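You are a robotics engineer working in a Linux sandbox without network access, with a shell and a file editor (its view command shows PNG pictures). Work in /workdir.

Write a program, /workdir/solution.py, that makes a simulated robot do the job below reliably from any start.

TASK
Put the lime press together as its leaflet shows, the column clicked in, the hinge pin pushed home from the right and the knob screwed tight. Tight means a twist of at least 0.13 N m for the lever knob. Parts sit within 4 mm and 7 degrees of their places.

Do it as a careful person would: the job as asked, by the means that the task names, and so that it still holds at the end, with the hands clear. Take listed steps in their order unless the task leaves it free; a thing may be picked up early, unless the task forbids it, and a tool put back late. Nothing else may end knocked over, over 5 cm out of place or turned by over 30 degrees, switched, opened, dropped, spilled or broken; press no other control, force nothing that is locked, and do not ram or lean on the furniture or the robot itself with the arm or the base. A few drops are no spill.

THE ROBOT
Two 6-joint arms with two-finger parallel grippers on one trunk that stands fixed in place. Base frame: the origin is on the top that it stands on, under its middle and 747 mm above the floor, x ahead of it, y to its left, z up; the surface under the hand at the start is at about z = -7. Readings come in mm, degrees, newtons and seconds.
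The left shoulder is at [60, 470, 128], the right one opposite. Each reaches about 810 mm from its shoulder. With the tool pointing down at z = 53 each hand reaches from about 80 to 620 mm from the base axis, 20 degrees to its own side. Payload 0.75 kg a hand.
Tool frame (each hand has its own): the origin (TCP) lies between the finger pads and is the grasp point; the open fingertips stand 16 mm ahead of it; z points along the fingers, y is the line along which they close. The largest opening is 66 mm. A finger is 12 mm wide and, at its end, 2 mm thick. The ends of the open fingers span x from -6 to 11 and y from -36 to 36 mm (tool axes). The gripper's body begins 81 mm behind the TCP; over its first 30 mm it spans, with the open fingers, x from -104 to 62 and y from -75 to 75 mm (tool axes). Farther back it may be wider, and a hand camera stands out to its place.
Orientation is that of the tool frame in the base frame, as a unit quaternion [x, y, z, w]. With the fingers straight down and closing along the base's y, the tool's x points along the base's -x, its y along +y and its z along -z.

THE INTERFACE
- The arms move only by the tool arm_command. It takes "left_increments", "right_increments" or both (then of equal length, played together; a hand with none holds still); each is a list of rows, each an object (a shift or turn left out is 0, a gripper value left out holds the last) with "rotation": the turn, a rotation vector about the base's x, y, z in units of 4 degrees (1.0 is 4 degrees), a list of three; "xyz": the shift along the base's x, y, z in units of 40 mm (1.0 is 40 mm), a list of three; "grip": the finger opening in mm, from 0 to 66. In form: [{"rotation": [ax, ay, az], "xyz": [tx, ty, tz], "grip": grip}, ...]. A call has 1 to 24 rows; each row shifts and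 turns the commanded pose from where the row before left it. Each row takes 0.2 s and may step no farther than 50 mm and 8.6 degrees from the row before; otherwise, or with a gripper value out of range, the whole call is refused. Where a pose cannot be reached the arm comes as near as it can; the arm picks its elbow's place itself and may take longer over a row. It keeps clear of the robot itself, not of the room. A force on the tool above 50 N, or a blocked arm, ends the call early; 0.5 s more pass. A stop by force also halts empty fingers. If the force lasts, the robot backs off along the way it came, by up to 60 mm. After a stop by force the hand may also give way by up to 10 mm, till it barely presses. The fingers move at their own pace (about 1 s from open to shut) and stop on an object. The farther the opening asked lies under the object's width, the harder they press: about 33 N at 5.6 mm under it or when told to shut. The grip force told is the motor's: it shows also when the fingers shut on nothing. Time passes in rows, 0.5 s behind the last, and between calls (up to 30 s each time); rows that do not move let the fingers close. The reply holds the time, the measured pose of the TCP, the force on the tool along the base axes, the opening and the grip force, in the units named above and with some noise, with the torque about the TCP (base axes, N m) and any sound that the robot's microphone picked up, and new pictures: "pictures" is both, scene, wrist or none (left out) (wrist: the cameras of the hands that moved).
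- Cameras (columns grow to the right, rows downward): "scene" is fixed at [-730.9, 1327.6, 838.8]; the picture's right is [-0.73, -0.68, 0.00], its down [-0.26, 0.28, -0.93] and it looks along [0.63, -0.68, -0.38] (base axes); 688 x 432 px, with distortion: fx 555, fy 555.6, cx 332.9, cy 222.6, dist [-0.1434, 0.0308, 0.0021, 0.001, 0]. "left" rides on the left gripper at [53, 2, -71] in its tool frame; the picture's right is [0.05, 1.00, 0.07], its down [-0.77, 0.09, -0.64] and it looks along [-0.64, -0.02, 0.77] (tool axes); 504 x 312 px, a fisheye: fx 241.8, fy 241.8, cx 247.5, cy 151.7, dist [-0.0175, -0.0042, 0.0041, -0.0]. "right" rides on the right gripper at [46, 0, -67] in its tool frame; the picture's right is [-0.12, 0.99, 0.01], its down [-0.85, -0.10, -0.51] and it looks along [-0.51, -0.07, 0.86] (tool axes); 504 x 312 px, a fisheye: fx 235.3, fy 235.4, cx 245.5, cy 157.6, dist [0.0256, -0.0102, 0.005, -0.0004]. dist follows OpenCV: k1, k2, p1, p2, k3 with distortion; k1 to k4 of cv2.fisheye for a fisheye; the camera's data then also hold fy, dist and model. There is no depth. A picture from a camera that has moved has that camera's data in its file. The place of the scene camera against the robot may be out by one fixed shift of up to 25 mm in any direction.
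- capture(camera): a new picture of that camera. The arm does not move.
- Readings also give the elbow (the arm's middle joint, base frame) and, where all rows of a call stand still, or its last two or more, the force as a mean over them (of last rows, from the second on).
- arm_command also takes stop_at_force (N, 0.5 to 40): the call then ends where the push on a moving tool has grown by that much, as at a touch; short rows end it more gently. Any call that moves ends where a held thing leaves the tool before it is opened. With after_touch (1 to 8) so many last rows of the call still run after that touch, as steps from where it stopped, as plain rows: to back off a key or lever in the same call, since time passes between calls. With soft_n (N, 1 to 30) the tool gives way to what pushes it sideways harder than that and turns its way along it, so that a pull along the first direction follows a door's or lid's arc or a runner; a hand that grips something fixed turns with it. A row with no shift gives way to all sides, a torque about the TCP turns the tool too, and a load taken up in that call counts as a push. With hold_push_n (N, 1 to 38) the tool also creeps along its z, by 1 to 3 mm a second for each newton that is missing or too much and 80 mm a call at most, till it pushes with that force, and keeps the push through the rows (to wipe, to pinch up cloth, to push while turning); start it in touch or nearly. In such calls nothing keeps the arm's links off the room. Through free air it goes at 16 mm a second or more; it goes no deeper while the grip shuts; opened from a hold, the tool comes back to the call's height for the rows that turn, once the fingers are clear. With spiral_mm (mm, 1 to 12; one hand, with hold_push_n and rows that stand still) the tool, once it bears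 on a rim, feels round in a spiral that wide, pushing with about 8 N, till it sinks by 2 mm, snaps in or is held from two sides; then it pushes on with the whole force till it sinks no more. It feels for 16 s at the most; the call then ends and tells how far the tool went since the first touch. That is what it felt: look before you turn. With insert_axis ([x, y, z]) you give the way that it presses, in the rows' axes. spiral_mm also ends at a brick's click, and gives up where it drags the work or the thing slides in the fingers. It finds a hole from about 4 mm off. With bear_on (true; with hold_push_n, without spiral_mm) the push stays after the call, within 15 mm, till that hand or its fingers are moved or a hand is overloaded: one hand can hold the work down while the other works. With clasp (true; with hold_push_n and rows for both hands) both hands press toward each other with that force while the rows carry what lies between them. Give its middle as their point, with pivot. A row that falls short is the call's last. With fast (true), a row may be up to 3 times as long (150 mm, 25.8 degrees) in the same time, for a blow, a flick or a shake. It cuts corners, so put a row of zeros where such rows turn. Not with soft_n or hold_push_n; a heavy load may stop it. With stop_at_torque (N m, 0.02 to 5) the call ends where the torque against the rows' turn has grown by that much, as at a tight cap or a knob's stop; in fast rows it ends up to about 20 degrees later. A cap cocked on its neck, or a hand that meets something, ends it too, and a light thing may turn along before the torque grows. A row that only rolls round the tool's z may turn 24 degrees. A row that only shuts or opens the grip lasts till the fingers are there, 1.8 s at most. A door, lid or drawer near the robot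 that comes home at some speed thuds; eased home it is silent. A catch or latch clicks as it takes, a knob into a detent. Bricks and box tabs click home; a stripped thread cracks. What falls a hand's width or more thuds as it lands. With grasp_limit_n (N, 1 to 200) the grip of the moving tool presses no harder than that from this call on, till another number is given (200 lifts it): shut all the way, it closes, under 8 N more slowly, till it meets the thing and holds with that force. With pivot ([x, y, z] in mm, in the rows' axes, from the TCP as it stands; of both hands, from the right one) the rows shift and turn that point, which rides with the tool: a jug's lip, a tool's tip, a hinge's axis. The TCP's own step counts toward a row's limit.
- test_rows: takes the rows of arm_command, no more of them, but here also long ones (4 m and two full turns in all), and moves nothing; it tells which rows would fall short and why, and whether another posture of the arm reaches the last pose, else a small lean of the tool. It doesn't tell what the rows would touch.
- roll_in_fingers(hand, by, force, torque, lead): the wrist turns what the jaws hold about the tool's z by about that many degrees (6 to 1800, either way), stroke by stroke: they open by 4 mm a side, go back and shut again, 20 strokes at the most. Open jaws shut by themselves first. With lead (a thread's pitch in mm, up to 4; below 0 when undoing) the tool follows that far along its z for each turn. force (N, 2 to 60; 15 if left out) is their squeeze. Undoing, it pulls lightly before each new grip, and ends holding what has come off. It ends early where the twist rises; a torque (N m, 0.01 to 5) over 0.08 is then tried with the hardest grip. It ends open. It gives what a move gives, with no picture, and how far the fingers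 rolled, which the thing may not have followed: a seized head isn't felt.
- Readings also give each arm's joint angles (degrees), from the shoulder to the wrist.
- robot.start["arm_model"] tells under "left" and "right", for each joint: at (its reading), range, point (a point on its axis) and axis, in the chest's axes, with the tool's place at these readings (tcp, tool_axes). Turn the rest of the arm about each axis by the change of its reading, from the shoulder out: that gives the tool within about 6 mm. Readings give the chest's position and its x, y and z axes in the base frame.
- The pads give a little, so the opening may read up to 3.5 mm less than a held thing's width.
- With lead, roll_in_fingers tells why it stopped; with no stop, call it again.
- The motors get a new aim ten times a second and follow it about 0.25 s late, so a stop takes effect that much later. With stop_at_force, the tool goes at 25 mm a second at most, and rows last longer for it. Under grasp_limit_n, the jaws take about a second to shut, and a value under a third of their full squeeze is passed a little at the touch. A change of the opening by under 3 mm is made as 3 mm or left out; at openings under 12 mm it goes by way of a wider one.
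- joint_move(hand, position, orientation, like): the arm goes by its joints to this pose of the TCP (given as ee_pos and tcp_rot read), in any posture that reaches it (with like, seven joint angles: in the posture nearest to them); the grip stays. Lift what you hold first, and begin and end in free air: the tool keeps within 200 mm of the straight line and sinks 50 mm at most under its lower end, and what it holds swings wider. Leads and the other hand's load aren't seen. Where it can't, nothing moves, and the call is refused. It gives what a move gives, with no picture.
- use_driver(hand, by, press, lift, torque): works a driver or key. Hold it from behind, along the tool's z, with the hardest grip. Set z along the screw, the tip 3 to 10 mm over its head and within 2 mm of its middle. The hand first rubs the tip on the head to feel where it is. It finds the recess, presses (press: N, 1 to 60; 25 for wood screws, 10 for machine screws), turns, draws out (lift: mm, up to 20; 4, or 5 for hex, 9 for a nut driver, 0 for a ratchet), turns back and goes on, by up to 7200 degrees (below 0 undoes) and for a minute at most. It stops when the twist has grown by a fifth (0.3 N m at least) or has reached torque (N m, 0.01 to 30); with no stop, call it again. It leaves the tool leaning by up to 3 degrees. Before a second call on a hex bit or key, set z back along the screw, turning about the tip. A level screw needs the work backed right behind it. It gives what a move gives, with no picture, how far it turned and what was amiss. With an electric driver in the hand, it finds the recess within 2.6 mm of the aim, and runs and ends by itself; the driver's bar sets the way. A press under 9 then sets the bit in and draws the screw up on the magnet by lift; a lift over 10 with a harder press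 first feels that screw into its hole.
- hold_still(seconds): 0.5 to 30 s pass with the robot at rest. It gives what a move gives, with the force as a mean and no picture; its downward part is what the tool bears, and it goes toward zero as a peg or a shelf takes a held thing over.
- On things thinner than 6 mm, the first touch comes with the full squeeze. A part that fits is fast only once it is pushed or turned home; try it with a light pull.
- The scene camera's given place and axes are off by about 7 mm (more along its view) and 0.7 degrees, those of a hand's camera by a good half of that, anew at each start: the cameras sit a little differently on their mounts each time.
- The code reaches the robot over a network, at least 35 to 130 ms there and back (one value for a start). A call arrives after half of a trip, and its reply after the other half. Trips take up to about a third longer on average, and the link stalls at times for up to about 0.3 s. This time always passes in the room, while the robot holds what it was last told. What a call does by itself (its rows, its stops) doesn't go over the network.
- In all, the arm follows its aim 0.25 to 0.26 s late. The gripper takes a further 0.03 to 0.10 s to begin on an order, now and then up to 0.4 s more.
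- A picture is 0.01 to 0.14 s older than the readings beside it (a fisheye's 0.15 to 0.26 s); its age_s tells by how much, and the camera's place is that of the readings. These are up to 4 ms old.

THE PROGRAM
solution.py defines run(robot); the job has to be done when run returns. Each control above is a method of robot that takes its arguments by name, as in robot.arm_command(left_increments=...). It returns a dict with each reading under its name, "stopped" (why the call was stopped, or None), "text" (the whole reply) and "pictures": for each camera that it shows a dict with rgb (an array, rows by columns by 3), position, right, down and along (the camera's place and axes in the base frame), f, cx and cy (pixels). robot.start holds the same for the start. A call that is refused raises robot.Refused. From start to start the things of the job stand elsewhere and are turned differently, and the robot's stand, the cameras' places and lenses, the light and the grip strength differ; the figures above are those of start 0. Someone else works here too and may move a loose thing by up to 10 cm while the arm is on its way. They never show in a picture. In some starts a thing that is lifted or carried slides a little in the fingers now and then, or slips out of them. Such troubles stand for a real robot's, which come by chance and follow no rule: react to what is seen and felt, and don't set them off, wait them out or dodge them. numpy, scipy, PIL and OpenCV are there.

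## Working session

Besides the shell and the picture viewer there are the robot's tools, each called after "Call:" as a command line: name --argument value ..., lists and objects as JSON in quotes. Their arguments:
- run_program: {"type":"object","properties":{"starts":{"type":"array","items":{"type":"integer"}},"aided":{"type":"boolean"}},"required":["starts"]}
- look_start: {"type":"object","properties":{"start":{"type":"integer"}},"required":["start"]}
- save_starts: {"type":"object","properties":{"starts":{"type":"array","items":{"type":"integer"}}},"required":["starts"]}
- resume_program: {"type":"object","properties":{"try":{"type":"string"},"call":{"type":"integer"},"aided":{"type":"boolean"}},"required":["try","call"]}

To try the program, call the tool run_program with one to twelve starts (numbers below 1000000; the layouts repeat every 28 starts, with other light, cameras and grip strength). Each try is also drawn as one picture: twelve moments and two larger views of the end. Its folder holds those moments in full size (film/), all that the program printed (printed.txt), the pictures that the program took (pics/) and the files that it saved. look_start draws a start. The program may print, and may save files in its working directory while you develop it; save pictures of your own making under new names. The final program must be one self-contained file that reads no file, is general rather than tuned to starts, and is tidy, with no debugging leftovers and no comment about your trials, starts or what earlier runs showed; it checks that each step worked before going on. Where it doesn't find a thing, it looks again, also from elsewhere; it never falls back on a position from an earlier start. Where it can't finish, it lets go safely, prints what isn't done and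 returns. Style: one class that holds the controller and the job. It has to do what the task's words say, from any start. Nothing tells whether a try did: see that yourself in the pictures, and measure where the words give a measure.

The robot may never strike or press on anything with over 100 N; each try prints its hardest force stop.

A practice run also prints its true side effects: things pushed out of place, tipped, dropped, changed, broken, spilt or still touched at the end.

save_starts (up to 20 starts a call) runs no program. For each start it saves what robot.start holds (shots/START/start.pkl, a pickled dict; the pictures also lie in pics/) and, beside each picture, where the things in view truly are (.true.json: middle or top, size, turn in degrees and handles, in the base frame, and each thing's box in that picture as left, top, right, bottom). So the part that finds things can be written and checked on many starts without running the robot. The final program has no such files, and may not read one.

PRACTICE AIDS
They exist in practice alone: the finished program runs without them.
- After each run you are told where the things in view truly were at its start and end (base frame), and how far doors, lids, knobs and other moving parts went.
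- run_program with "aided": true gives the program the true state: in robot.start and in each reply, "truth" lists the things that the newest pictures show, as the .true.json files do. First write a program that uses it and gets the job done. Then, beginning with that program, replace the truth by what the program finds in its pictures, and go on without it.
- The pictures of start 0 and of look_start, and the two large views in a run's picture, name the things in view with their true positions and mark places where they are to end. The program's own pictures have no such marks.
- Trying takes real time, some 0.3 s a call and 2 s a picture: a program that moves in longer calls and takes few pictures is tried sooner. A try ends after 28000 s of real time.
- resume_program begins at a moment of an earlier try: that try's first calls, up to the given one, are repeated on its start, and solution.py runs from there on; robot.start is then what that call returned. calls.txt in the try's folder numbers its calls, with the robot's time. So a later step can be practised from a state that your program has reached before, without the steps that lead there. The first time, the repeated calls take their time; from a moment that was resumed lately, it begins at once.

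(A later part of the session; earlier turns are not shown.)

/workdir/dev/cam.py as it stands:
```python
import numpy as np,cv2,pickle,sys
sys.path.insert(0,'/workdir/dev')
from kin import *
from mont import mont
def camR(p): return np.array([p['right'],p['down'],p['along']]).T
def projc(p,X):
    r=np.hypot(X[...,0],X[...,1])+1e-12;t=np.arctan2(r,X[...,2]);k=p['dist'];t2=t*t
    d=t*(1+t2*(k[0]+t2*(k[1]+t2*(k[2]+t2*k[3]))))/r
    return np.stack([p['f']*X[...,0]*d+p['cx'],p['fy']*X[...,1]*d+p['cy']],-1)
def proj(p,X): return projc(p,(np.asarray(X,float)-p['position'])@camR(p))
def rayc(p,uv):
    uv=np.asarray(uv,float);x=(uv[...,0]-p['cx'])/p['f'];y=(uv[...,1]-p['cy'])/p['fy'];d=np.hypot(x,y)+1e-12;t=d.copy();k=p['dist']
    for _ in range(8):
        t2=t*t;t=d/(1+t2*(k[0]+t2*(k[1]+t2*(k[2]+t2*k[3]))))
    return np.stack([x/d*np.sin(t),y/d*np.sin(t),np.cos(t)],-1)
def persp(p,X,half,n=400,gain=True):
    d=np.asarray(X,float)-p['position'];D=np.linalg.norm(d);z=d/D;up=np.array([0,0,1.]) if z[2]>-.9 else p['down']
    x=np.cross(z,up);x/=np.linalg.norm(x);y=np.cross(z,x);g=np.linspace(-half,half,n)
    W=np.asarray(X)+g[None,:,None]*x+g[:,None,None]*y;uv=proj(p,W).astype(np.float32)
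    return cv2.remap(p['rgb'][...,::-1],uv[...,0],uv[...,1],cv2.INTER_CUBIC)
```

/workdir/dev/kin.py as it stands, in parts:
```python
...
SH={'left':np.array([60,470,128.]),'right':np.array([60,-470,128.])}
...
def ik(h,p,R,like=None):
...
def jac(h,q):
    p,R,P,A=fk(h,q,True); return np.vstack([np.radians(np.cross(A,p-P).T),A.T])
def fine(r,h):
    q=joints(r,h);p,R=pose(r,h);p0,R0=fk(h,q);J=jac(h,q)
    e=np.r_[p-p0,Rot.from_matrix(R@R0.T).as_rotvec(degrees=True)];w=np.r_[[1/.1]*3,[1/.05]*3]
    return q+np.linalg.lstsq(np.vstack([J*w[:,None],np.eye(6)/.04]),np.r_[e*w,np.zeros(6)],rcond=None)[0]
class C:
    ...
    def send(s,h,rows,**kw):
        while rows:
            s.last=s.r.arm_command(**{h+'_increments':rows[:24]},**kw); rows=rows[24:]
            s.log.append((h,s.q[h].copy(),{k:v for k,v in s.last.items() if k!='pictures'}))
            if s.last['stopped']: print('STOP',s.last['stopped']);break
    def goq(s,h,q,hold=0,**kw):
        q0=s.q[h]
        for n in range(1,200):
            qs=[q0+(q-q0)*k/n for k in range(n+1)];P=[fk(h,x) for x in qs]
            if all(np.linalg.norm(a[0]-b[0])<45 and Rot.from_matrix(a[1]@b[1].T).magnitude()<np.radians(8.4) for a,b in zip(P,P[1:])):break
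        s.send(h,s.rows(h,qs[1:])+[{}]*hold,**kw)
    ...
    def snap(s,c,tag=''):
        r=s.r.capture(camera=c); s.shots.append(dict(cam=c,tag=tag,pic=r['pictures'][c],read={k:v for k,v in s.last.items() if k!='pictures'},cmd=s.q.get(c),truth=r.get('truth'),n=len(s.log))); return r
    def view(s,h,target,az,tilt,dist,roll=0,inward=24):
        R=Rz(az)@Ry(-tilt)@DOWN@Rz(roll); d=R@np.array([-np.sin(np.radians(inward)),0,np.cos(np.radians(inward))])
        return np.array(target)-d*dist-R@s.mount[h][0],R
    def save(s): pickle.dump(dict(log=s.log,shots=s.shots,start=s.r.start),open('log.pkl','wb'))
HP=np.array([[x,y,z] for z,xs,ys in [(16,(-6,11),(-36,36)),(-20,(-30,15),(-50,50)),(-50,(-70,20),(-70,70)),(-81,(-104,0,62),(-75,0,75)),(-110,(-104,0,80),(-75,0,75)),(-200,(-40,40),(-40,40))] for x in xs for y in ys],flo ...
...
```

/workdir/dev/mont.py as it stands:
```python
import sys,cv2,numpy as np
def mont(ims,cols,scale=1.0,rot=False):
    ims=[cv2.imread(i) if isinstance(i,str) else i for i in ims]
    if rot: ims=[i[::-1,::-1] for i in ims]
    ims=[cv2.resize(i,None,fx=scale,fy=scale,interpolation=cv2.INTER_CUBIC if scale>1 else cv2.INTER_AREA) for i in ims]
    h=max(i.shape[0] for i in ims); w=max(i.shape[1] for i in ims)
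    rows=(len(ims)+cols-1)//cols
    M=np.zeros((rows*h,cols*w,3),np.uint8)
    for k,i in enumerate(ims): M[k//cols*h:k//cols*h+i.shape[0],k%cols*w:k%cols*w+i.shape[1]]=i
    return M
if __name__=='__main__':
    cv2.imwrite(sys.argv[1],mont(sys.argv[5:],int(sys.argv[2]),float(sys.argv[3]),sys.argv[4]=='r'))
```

View /tmp/a.png

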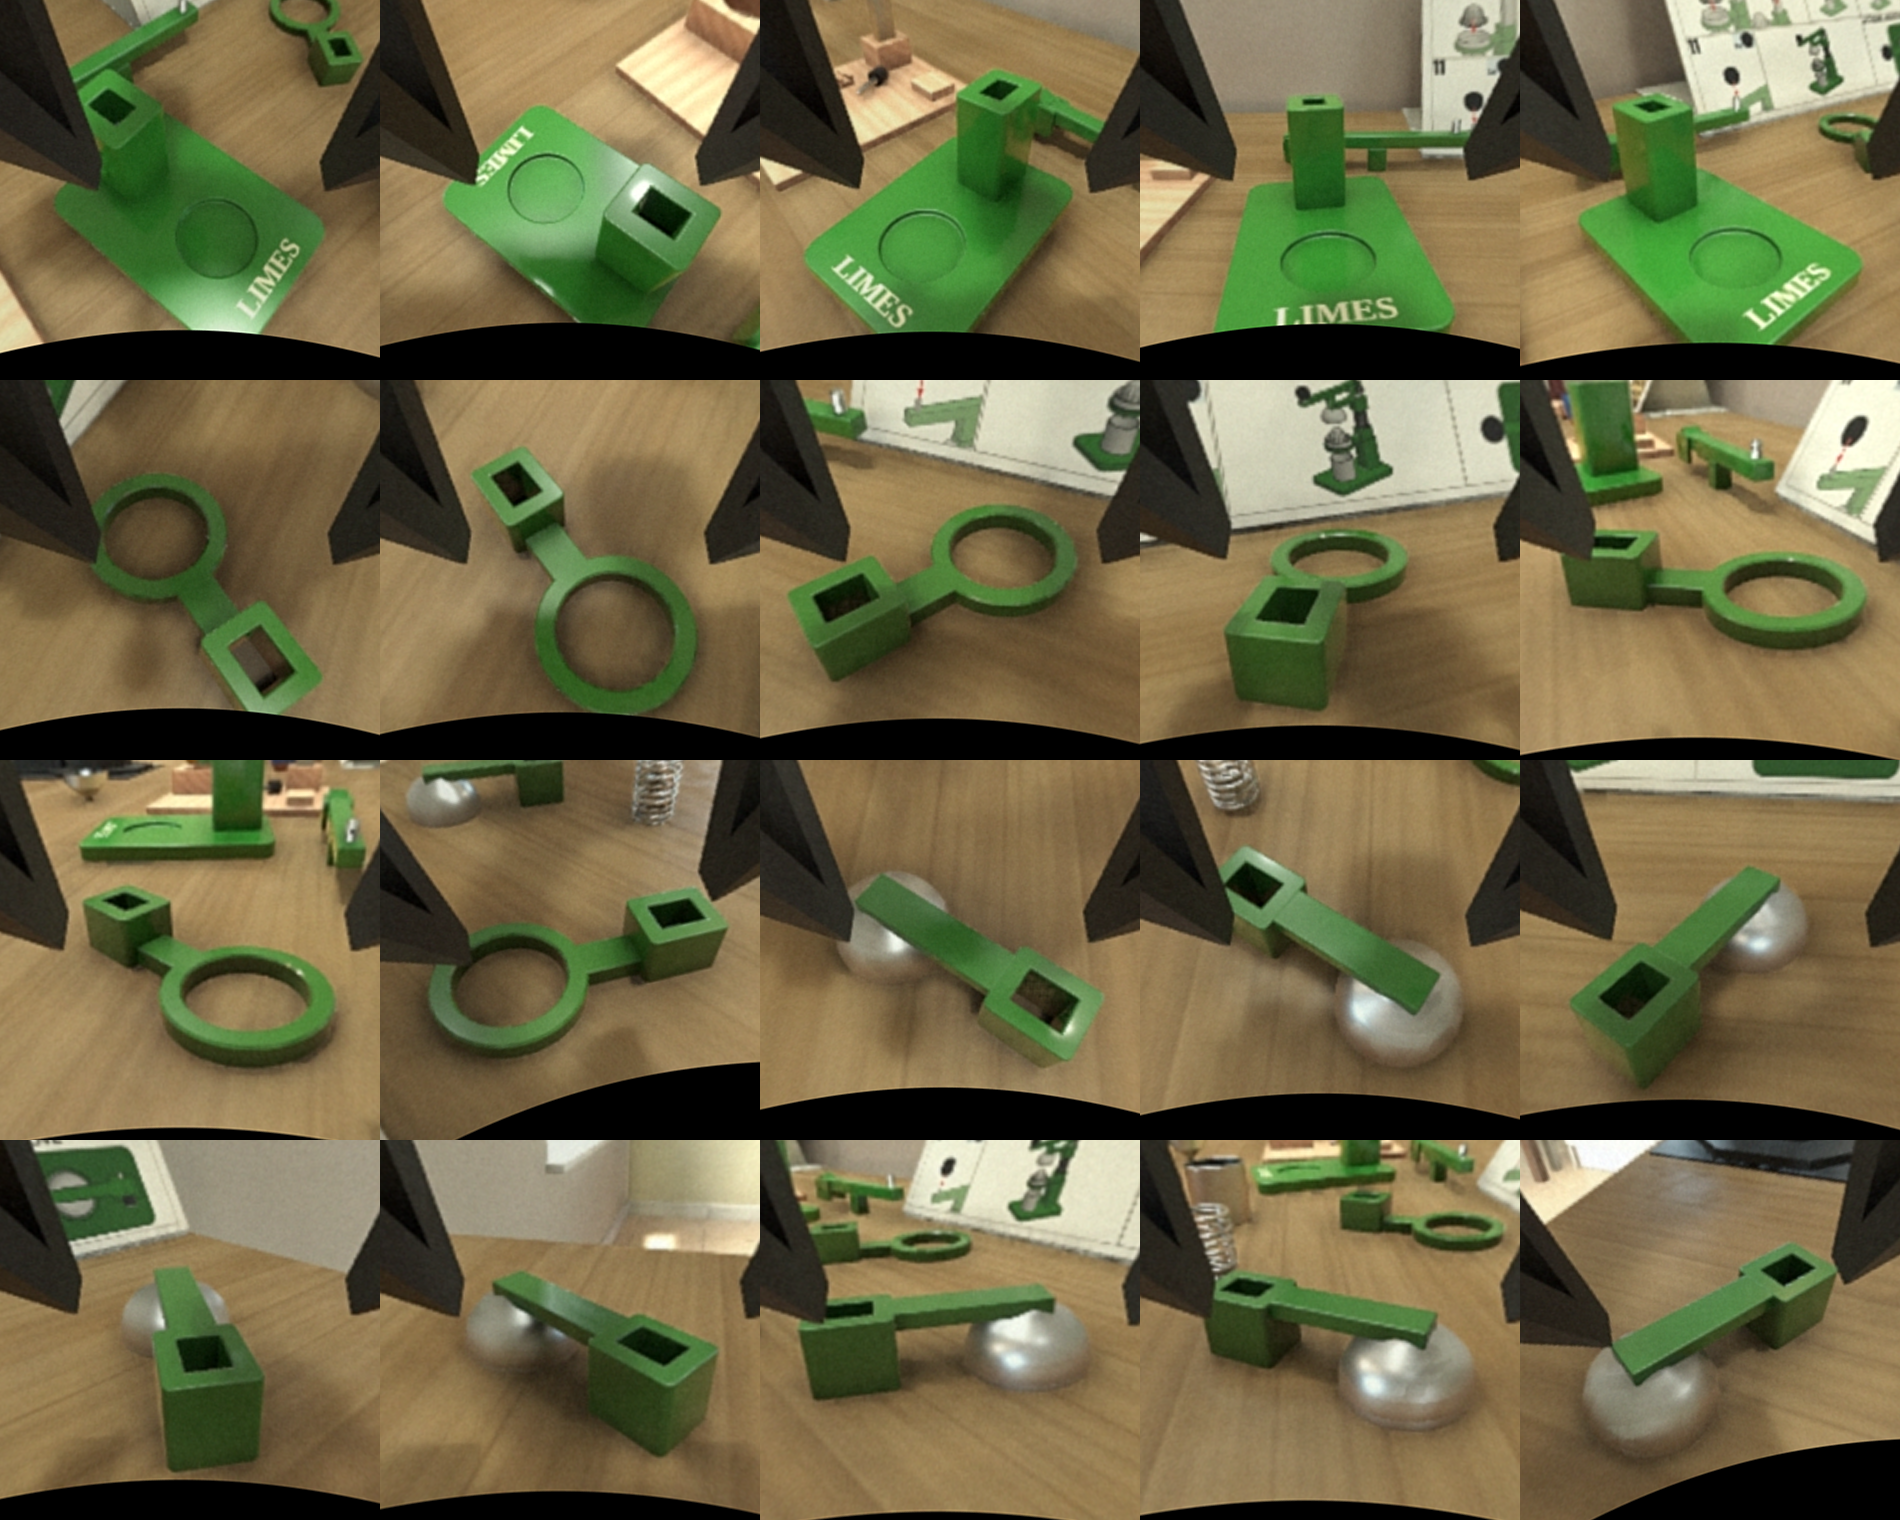

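View /tmp/b.png

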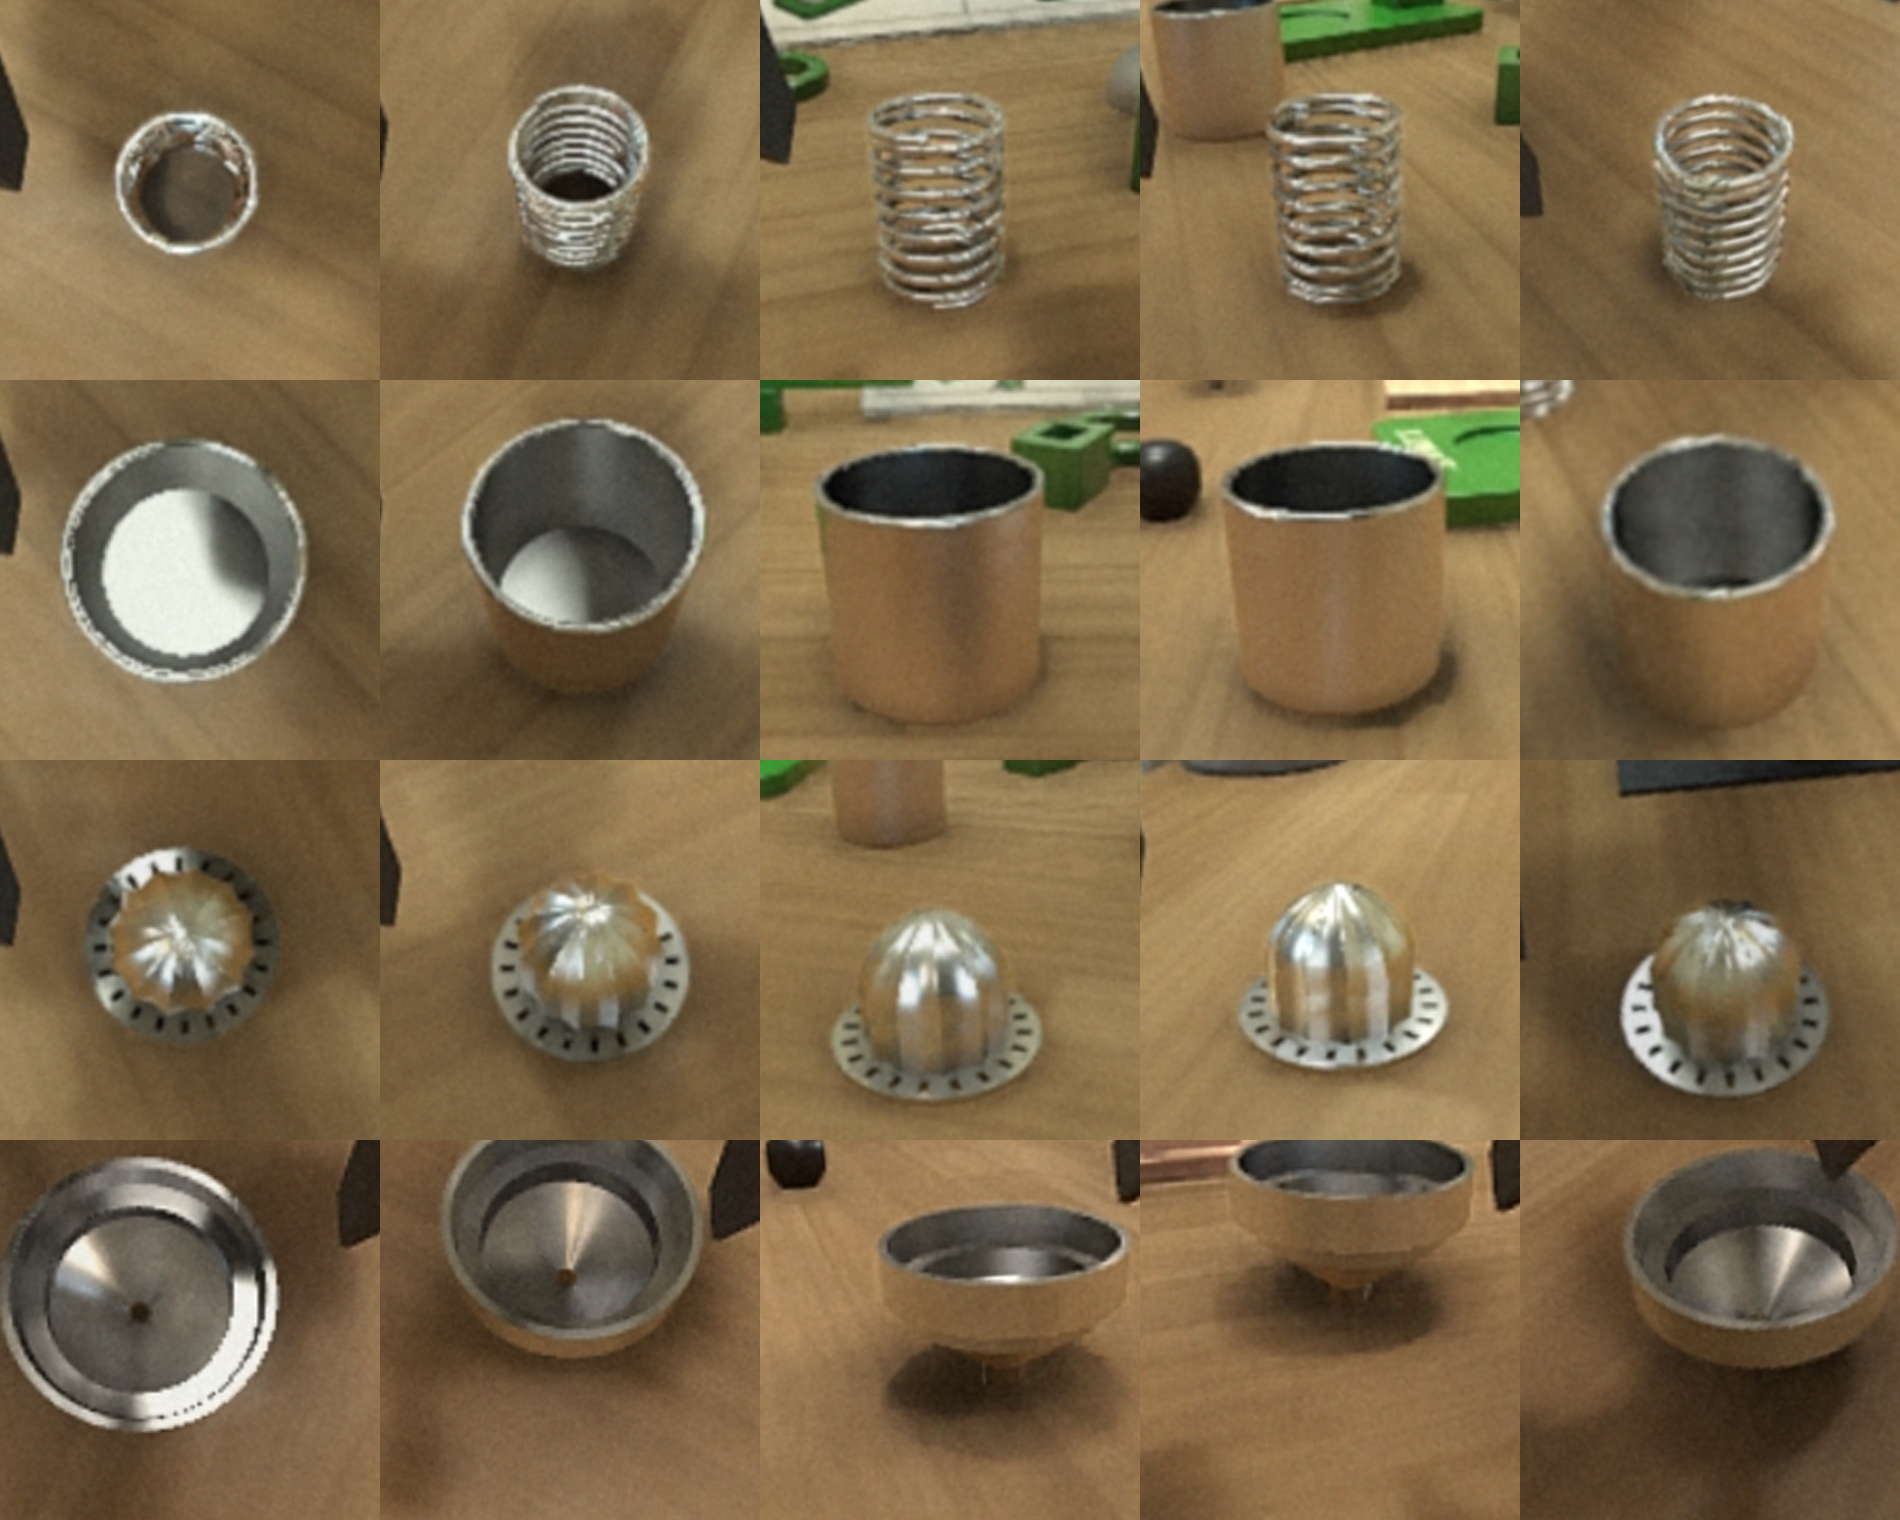

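View /tmp/c.png

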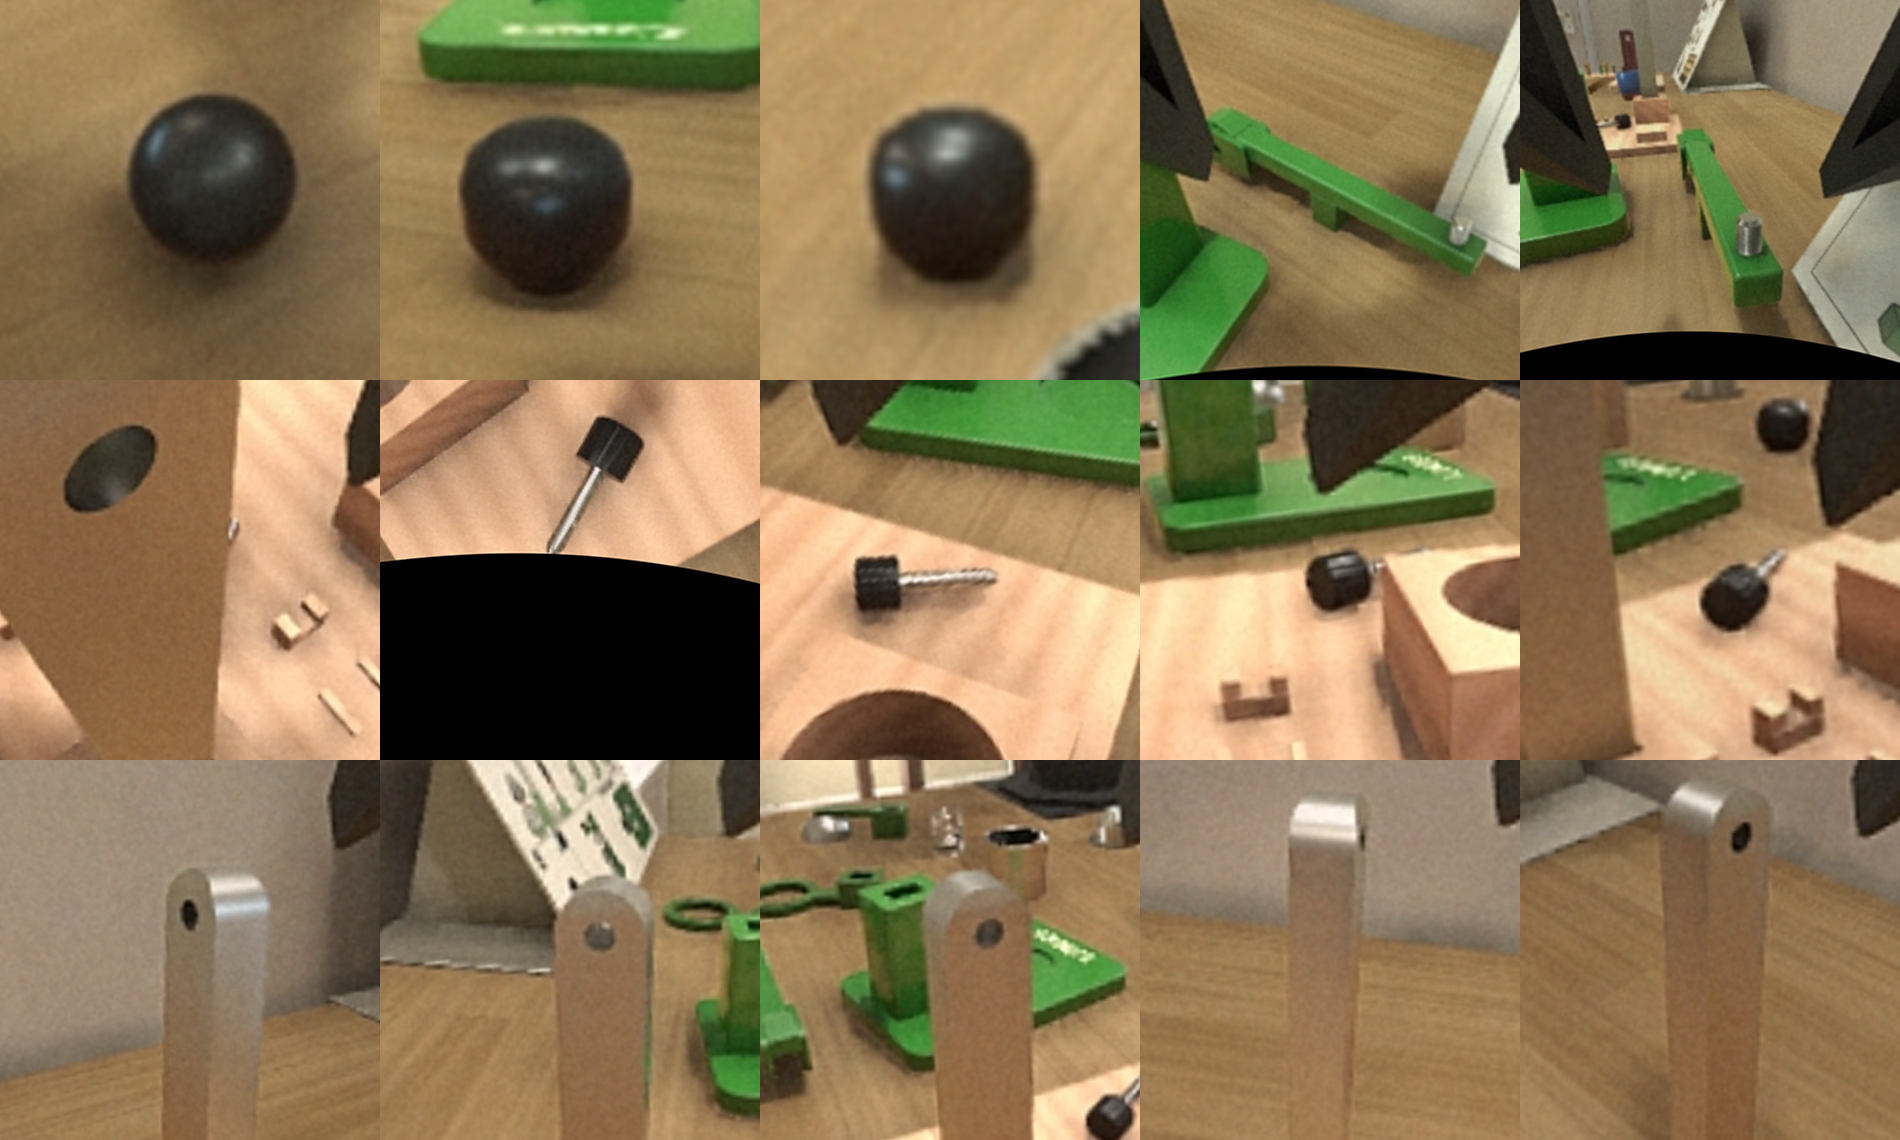

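```bash
cd /workdir; which gcc cc g++ clang; python3 -c "import numba" ; python3 -c "import matplotlib"; cat > dev/sfm.py <<'E'
from cam import *
from scipy.optimize import least_squares
import scipy.sparse as sp
def features(p,zt):
    out=[];sift=cv2.SIFT_create(contrastThreshold=.012,edgeThreshold=12)
    g=cv2.cvtColor(p['rgb'],cv2.COLOR_RGB2GRAY)
    uv=np.stack(np.meshgrid(np.arange(504),np.arange(312)),-1)
    dark=(cv2.GaussianBlur(p['rgb'].max(2),(0,0),2)<75).astype(np.uint8);n,lab,st,_=cv2.connectedComponentsWithStats(dark)
    bad=np.isin(lab,[i for i in range(1,n) if (lab[-1]==i).any() or (lab[:,0]==i).any() or (lab[:,-1]==i).any()])
    ok=255-cv2.dilate(bad.astype(np.uint8)*255,np.ones((13,13)))
    k,d=sift.detectAndCompute(g,ok);out.append((np.array([x.pt for x in k])-.25,d))
    c=p['position'];gr=np.arange(-350,350,1.);W=np.stack([c[0]+gr[None]+0*gr[:,None],c[1]+gr[:,None]+0*gr[None],np.full((700,700),zt)],-1)
    m=proj(p,W).astype(np.float32);G=cv2.remap(g,m[...,0],m[...,1],cv2.INTER_LINEAR,borderMode=cv2.BORDER_REPLICATE);O=cv2.erode(cv2.remap(ok,m[...,0],m[...,1],0),np.ones((9,9)))
    k,d=cv2.SIFT_create(contrastThreshold=.006,edgeThreshold=15).detectAndCompute(G,O)
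    P=np.array([x.pt for x in k])-.25;out.append((proj(p,np.c_[c[0]-350+P[:,0],c[1]-350+P[:,1],np.full(len(P),zt)]),d))
    uv=np.vstack([o[0] for o in out]);d=np.vstack([o[1] for o in out]);d=np.sqrt(d/d.sum(1,keepdims=True))
    return rayc(p,uv),d
if __name__=='__main__':
    L=pickle.load(open(sys.argv[1]+'/log.pkl','rb'));S=L['shots'];zt=L['start']['truth'][0]['foot_top_z'][0]
    F=[features(s['pic'],zt) for s in S];print([len(f[0]) for f in F][:10])
    P0=np.array([s['pic']['position'] for s in S]);R0=Rot.from_matrix([camR(s['pic']) for s in S]).as_matrix();M=[]
    for i in range(len(S)):
        for j in range(i):
            D=2-2*F[i][1]@F[j][1].T;b=D.argmin(1);srt=np.partition(D,1,axis=1);a=np.where((srt[:,0]<.64*srt[:,1])&(D.argmin(0)[b]==np.arange(len(b))))[0];b=b[a]
            u=F[i][0][a]@R0[i].T;v=F[j][0][b]@R0[j].T;t=P0[j]-P0[i];n=np.cross(u,v);n2=(n*n).sum(1)
            l1=(np.cross(t,v)*n).sum(1)/n2;l2=(np.cross(t,u)*n).sum(1)/n2;e=(n@t)/np.sqrt(n2)/(l1+l2)
            ok=(l1>60)&(l2>60)&(np.abs(e)<.06)&(l1<900)&(l2<900)&(P0[i][2]+l1*u[:,2]>zt-60)&(F[i][0][a][:,2]>.3)&(F[j][0][b][:,2]>.3);a=a[ok];b=b[ok]
            if len(a)<16: continue
            x=F[i][0][a];y=F[j][0][b];E,inl=cv2.findEssentialMat(x[:,:2]/x[:,2:],y[:,:2]/y[:,2:],np.eye(3),cv2.RANSAC,.999,.005)
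            if inl is None or inl.sum()<14: continue
            inl=np.random.permutation(np.where(inl.ravel()>0)[0])[:80];M.append(np.c_[np.full(len(inl),i),np.full(len(inl),j),x[inl],y[inl]])
    M=np.vstack(M);I=M[:,0].astype(int);J=M[:,1].astype(int);print(len(M),np.bincount(np.r_[I,J]));np.save(sys.argv[1]+'/matches.npy',M)
    def res(xi,xj):
        u=Rot.from_rotvec(xi[:,3:],degrees=True).apply(U);v=Rot.from_rotvec(xj[:,3:],degrees=True).apply(V);t=P0[J]+xj[:,:3]-P0[I]-xi[:,:3]
        return (np.cross(u,v)*t).sum(1)/np.sqrt((np.cross(t,u)**2).sum(1)+(np.cross(t,v)**2).sum(1))*250
    U=np.einsum('nij,nj->ni',R0[I],M[:,2:5]);V=np.einsum('nij,nj->ni',R0[J],M[:,5:8]);x=np.zeros((len(S),6));pw=np.tile([1/15**2]*3+[1/3**2]*3,len(S))
    for sc in [8,5,3,2,1.5,1,1,.7,.5,.5,.5,.5]:
        r=res(x[I],x[J]);w=1/(1+(r/sc)**2)**2/sc**2;E=np.eye(6)*1e-3
        A=sp.csr_matrix((np.concatenate([(res(x[I]+e,x[J])-r)*1e3 for e in E]+[(res(x[I],x[J]+e)-r)*1e3 for e in E]),(np.tile(np.arange(len(r)),12),np.concatenate([I*6+k for k in range(6)]+[J*6+k for k in range(6)]))),shape=(len(r),x.size))
        H=(A.T@sp.diags(w)@A).toarray()+np.diag(pw);x-=np.linalg.solve(H,A.T@(w*r)+pw*x.ravel()).reshape(-1,6)
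    print(np.median(np.abs(r)),(np.abs(r)<1).mean())
    pickle.dump((P0+x[:,:3],Rot.from_rotvec(x[:,3:],degrees=True).as_matrix()@R0,H),open(sys.argv[1]+'/sfm.pkl','wb'))
E
cd dev; time python3 sfm.py ../runs/005_start11
```

```text
[2715, 2838, 2312, 2175, 2712, 2220, 2151, 1432, 1860, 1956]
8089 [ 748  190  440  600  981  165  130  103   95   33  464  788  173   72
   29    0    0   85  313  297    0  478  134   18    0   14    0  763
  765  329   32   67    0  200  360   52  172 1001 1057   59   20   24
   16    0    0   56  647  808    0   29    0  162  127   46  160  239
  850  108  221  311   64   74   20  133    0   35    0   16    0   34
  125   14   30   55   67    0  112   89  103  111   30   35]
0.17885908861879488 0.9166769687229571which: no gcc in (/usr/local/sbin:/usr/local/bin:/usr/sbin:/usr/bin:/sbin:/bin)
which: no cc in (/usr/local/sbin:/usr/local/bin:/usr/sbin:/usr/bin:/sbin:/bin)
which: no g++ in (/usr/local/sbin:/usr/local/bin:/usr/sbin:/usr/bin:/sbin:/bin)
which: no clang in (/usr/local/sbin:/usr/local/bin:/usr/sbin:/usr/bin:/sbin:/bin)
Traceback (most recent call last):
  File "<string>", line 1, in <module>
    import numba
ModuleNotFoundError: No module named 'numba'
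Traceback (most recent call last):
  File "<string>", line 1, in <module>
    import matplotlib
ModuleNotFoundError: No module named 'matplotlib'

real	1m36.772s
user	2m46.423s
sys	0m7.366s
```

```bash
cd /workdir; cat > solution.py <<'E'
import sys; sys.path.insert(0,'/workdir/dev')
from kin import *
def run(robot):
    c=C(robot); T=robot.start['truth']; D={t['name']:t for t in T}; zt=D['lime press base']['foot_top_z'][0]
    for h in SH:
        sg=1 if h=='right' else -1
        c.goq(h,np.array([sg*10,-20,90,0,90,0.]))
    h='right';tc=np.array(D['lime press base']['centre'])
    az0=np.degrees(np.arctan2(*(tc-SH[h])[1::-1]))
    q0=ik(h,*c.view(h,tc,az0,10,200,20))
    c.goq(h,q0,hold=3);c.snap(h,'h')
    for j in range(6):
        for d in [3,1.5,0,-3,-1.5,0]:
            c.goq(h,q0+np.eye(6)[j]*d,hold=2);c.snap(h,'h%d'%j)
    for j in range(6):
        for d in list(np.arange(1,9)*.25)+list(2-np.arange(1,17)*.25)+[0]:
            c.goq(h,q0+np.eye(6)[j]*d)
    rg=np.random.default_rng(0)
    for h in ['right','left']:
        az0=np.degrees(np.arctan2(*(tc-SH[h])[1::-1]));n=0
        while n<40:
            p,R=c.view(h,tc+rg.normal(0,25,3)*[1,1,0],az0+rg.uniform(-70,70),rg.uniform(-15,60),rg.uniform(200,400),rg.uniform(-110,110))
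            q=ik(h,p,R)
            if q is None or q[4]<15 or (p+HP@R.T)[:,2].min()<(130 if h=='right' else 215): continue
            c.goq(h,np.r_[az0,-10,70,(q[3:]+c.q[h][3:])/2]);c.goq(h,q,hold=2);c.snap(h,'g');n+=1
        c.goq(h,np.array([0,-20,90,0,90,0.]))
    for g in [50,30,15,0]:
        c.send('left',[dict(grip=g),{},{}]);c.snap('left','f');c.send('right',[dict(grip=g),{},{}]);c.snap('right','f')
    c.save()
E
```

```text
(no output)
```

Call:
run_program --starts '[11]' --aided true

```text
start 11: the program ran to its end; ended at 538 s after 484 calls; force stops 0; side effects: none; picture: runs/006_start11/film.png
truly, at the start (base frame, mm): lime press base middle [389.0, -45.0, 41.0], turned -79.0 degrees; steel juice cup middle [293.0, -190.0, 23.0], turned -162.0 degrees; funnel holder middle [457.0, -256.0, 11.0], turned 59.0 degrees; press funnel middle [196.0, 153.0, 17.0], turned 29.0 degrees; strainer cone middle [145.0, -266.0, 15.0], turned -95.0 degrees; return spring middle [306.0, -319.0, 20.0], turned 159.0 degrees; press head middle [375.0, -429.0, 14.0], turned 59.0 degrees; press lever middle [523.0, -79.0, 22.0], turned 1.0 degrees; hinge pin middle [439.0, 142.0, 17.0], turned 28.0 degrees; press column middle [487.0, 185.0, 91.0], turned 90.0 degrees; lever knob middle [220.0, -84.0, 12.0], turned 132.0 degrees; blue clay cup middle [441.0, 467.0, 25.0], turned -77.0 degrees; green clay cup middle [307.0, 441.0, 25.0], turned -119.0 degrees; yellow clay cup middle [257.0, 530.0, 25.0], turned -116.0 degrees; deck rest middle [422.0, 696.0, 4.0], turned -76.0 degrees; tasting carrier leaflet middle [649.0, 712.0, 139.0], turned -90.0 degrees
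truly, at the end (base frame, mm): lime press base middle [389.0, -45.0, 41.0], turned -79.0 degrees; steel juice cup middle [293.0, -190.0, 23.0], turned -162.0 degrees; funnel holder middle [457.0, -256.0, 11.0], turned 59.0 degrees; press funnel middle [196.0, 153.0, 17.0], turned 29.0 degrees; strainer cone middle [145.0, -266.0, 15.0], turned -95.0 degrees; return spring middle [306.0, -319.0, 20.0], turned 159.0 degrees; press head middle [375.0, -429.0, 14.0], turned 59.0 degrees; press lever middle [523.0, -79.0, 22.0], turned 1.0 degrees; hinge pin middle [439.0, 142.0, 17.0], turned 28.0 degrees; press column middle [487.0, 185.0, 91.0], turned 90.0 degrees; lever knob middle [220.0, -84.0, 12.0], turned 132.0 degrees; green clay cup middle [307.0, 441.0, 25.0], turned -119.0 degrees; blue clay cup middle [441.0, 467.0, 25.0], turned -77.0 degrees; yellow clay cup middle [257.0, 530.0, 25.0], turned -116.0 degrees; lime press leaflet middle [654.0, -353.0, 139.0], turned -90.0 degrees; deck rest middle [422.0, 696.0, 4.0], turned -76.0 degrees
```

```bash
cd /workdir/dev; (OMP_NUM_THREADS=1 nohup python3 sfm.py ../runs/006_start11 > /tmp/sfm6.txt 2>&1 &) ; cat > hyst.py <<'E'
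from cam import *
np.set_printoptions(precision=2,suppress=True,linewidth=200)
L=pickle.load(open('../runs/006_start11/log.pkl','rb'));S=L['shots'];h='right'
n0=S[36]['n'];q0=S[0]['cmd'];print(q0)
for j in range(6):
    print('joint',j,np.array([(fine(l[2],h)-q0)[j] for l in L['log'][n0+25*j:n0+25*j+25]]))
for j in range(6): print('big',j,np.array([(fine(s['read'],h)-s['cmd'])[j] for s in S[1+6*j:7+6*j]]))
E=np.array([fine(s['read'],s['cam'])-s['cmd'] for s in S if s['tag']=='g']);print(E[:40].mean(0),E[:40].std(0),E[40:].mean(0),E[40:].std(0))
for s in S[37:47]:
    r=s['read'];q=fine(r,h);J=jac(h,q);tau=np.degrees(J[:3]).T@r[h+'_force']/1000+J[3:].T@r[h+'_torque']
    print(q.round(0),q-s['cmd'],np.sign(s['cmd']-L['log'][s['n']-2][1]),tau)
print([(s['read']['left_opening'],s['read']['left_gripper_force']) for s in S if s['tag']=='f'][::2])
cv2.imwrite('/tmp/a.png',mont([s['pic']['rgb'][...,::-1] for s in [S[0],S[40],S[45],S[80],S[85],S[90]]+S[-6::2]],3,1.2,True))
E
python3 hyst.py
```

```text
[53.15 18.84 80.1  -0.16 71.06 20.93]
joint 0 [ 0.07  0.24  0.53  0.76  0.94  1.47  1.52  1.78  1.77  1.76  1.43  1.26  0.86  0.64  0.42 -0.06 -0.2  -0.55 -0.63 -0.94 -1.15 -1.7  -1.78 -1.92 -0.15]
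joint 1 [-0.01  0.09  0.21  0.45  0.73  0.85  1.2   1.48  1.48  1.49  1.48  1.47  1.45  1.46  1.45  1.45  1.07  0.84  0.65  0.28  0.08 -0.16 -0.22 -0.58 -0.35]
joint 2 [ 0.73  1.11  1.12  1.16  1.71  1.89  2.15  2.23  2.24  2.3   2.07  1.98  1.57  1.4   1.27  1.04  0.79  0.63  0.59  0.38 -0.21 -0.8  -0.91 -0.91  0.87]
joint 3 [ 0.14  0.66  0.68  1.17  1.17  1.68  1.69  2.35  2.36  2.05  1.76  1.41  1.23  1.05  0.85  0.58  0.29  0.07 -0.25 -0.54 -0.75 -1.07 -1.12 -1.35  0.17]
joint 4 [-0.3  -0.3   0.31  0.31  0.93  0.93  0.93  1.71  1.73  1.73  1.12  1.12  0.44  0.32  0.32  0.12 -0.67 -0.68 -0.9  -1.19 -1.19 -1.35 -1.68 -1.96 -0.58]
joint 5 [-0.2   0.15  0.29  0.8   0.8   1.11  1.11  1.46  1.45  1.45  1.37  0.97  0.7   0.7   0.3   0.27  0.27 -0.62 -0.62 -1.05 -1.22 -1.22 -2.04 -2.14 -0.45]
big 0 [-0.09 -0.01 -0.03 -0.08 -0.15 -0.24]
big 1 [-0.3   1.18  1.09  1.57  0.05 -0.31]
big 2 [ 0.1   1.04  0.99  0.39 -0.02 -0.48]
big 3 [ 0.36  0.34  0.39  0.56  0.06 -0.03]
big 4 [-0.59 -0.16 -0.15 -0.07 -0.87 -0.57]
big 5 [-0.21  0.    0.18  0.19 -0.43 -0.41]
[ 0.07  0.27 -0.35  0.16  0.49 -0.13] [0.34 0.6  0.94 0.48 0.76 0.59] [ 0.06  0.03  0.06 -0.11  0.37  0.15] [0.36 0.69 1.26 0.66 0.84 0.47]
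[ 96.  53.  30. -46. 111. 123.] [ 0.3  -0.41  1.61 -0.11 -0.45  0.13] [ 1.  1. -1. -1.  1.  1.] [ 0.1  -0.65 -0.15 -0.06  0.32 -0.02]
[  46.   29.   47.    2.   98. -116.] [-0.07  1.62 -2.62  0.13  2.75  0.18] [-1.  1. -1.  1. -1. -1.] [ 0.05  0.92  2.51 -0.1   2.01 -0.  ]
[ 58.  22.  39.   2. 106.  97.] [ 0.03  0.73 -0.95 -0.63  0.94 -0.05] [ 1.  1. -1.  1.  1.  1.] [ 0.11  1.59  2.35 -0.05  1.63  0.04]
[ 59.  24.  65. -14.  86. -21.] [-0.52  0.24 -0.41  0.91  0.77 -0.81] [ 1.  1. -1. -1. -1. -1.] [-0.27  0.2   1.66  0.13  1.49  0.02]
[ 31.  22.  69.  23.  88. -58.] [-0.16  0.75 -0.69  0.2   0.99  0.37] [-1.  1. -1.  1.  1. -1.] [ 0.06  0.24  1.57 -0.32  1.13  0.02]
[ 44.  -8. 103.  17.  70.  15.] [ 0.03  0.34 -0.39  0.24  0.48 -0.17] [-1.  1.  1. -1. -1.  1.] [-0.4  -0.34 -1.63  0.1  -0.83  0.01]
[ 62.  27.  39.  -6. 118.  41.] [ 0.03  1.18 -2.24 -0.03  1.26 -0.16] [ 1.  1. -1. -1.  1.  1.] [-0.09  1.41  2.38  0.11  1.61 -0.01]
[ 95. -22. 129. -47.  72.  44.] [ 0.27  0.36 -0.67  0.66  0.73 -1.  ] [ 1. -1.  1. -1. -1.  1.] [ 0.52  0.37 -0.88 -0.1  -0.65  0.02]
[ 85.  13.  81. -39.  92.  -6.] [ 0.03  0.23 -1.01  0.53  0.24 -0.66] [ 1.  1.  1.  1.  1. -1.] [-0.35 -0.55 -0.7  -0.36 -0.37  0.01]
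[ 39. -23. 116.  13.  64. -16.] [-0.15  0.78 -0.59  0.37  0.45 -0.61] [-1. -1.  1.  1. -1. -1.] [ 0.19 -0.13 -1.5   0.21 -0.92 -0.04]
[(50.2, 0.0), (30.0, 0.0), (14.9, 0.1), (0.0, 25.6)]
```

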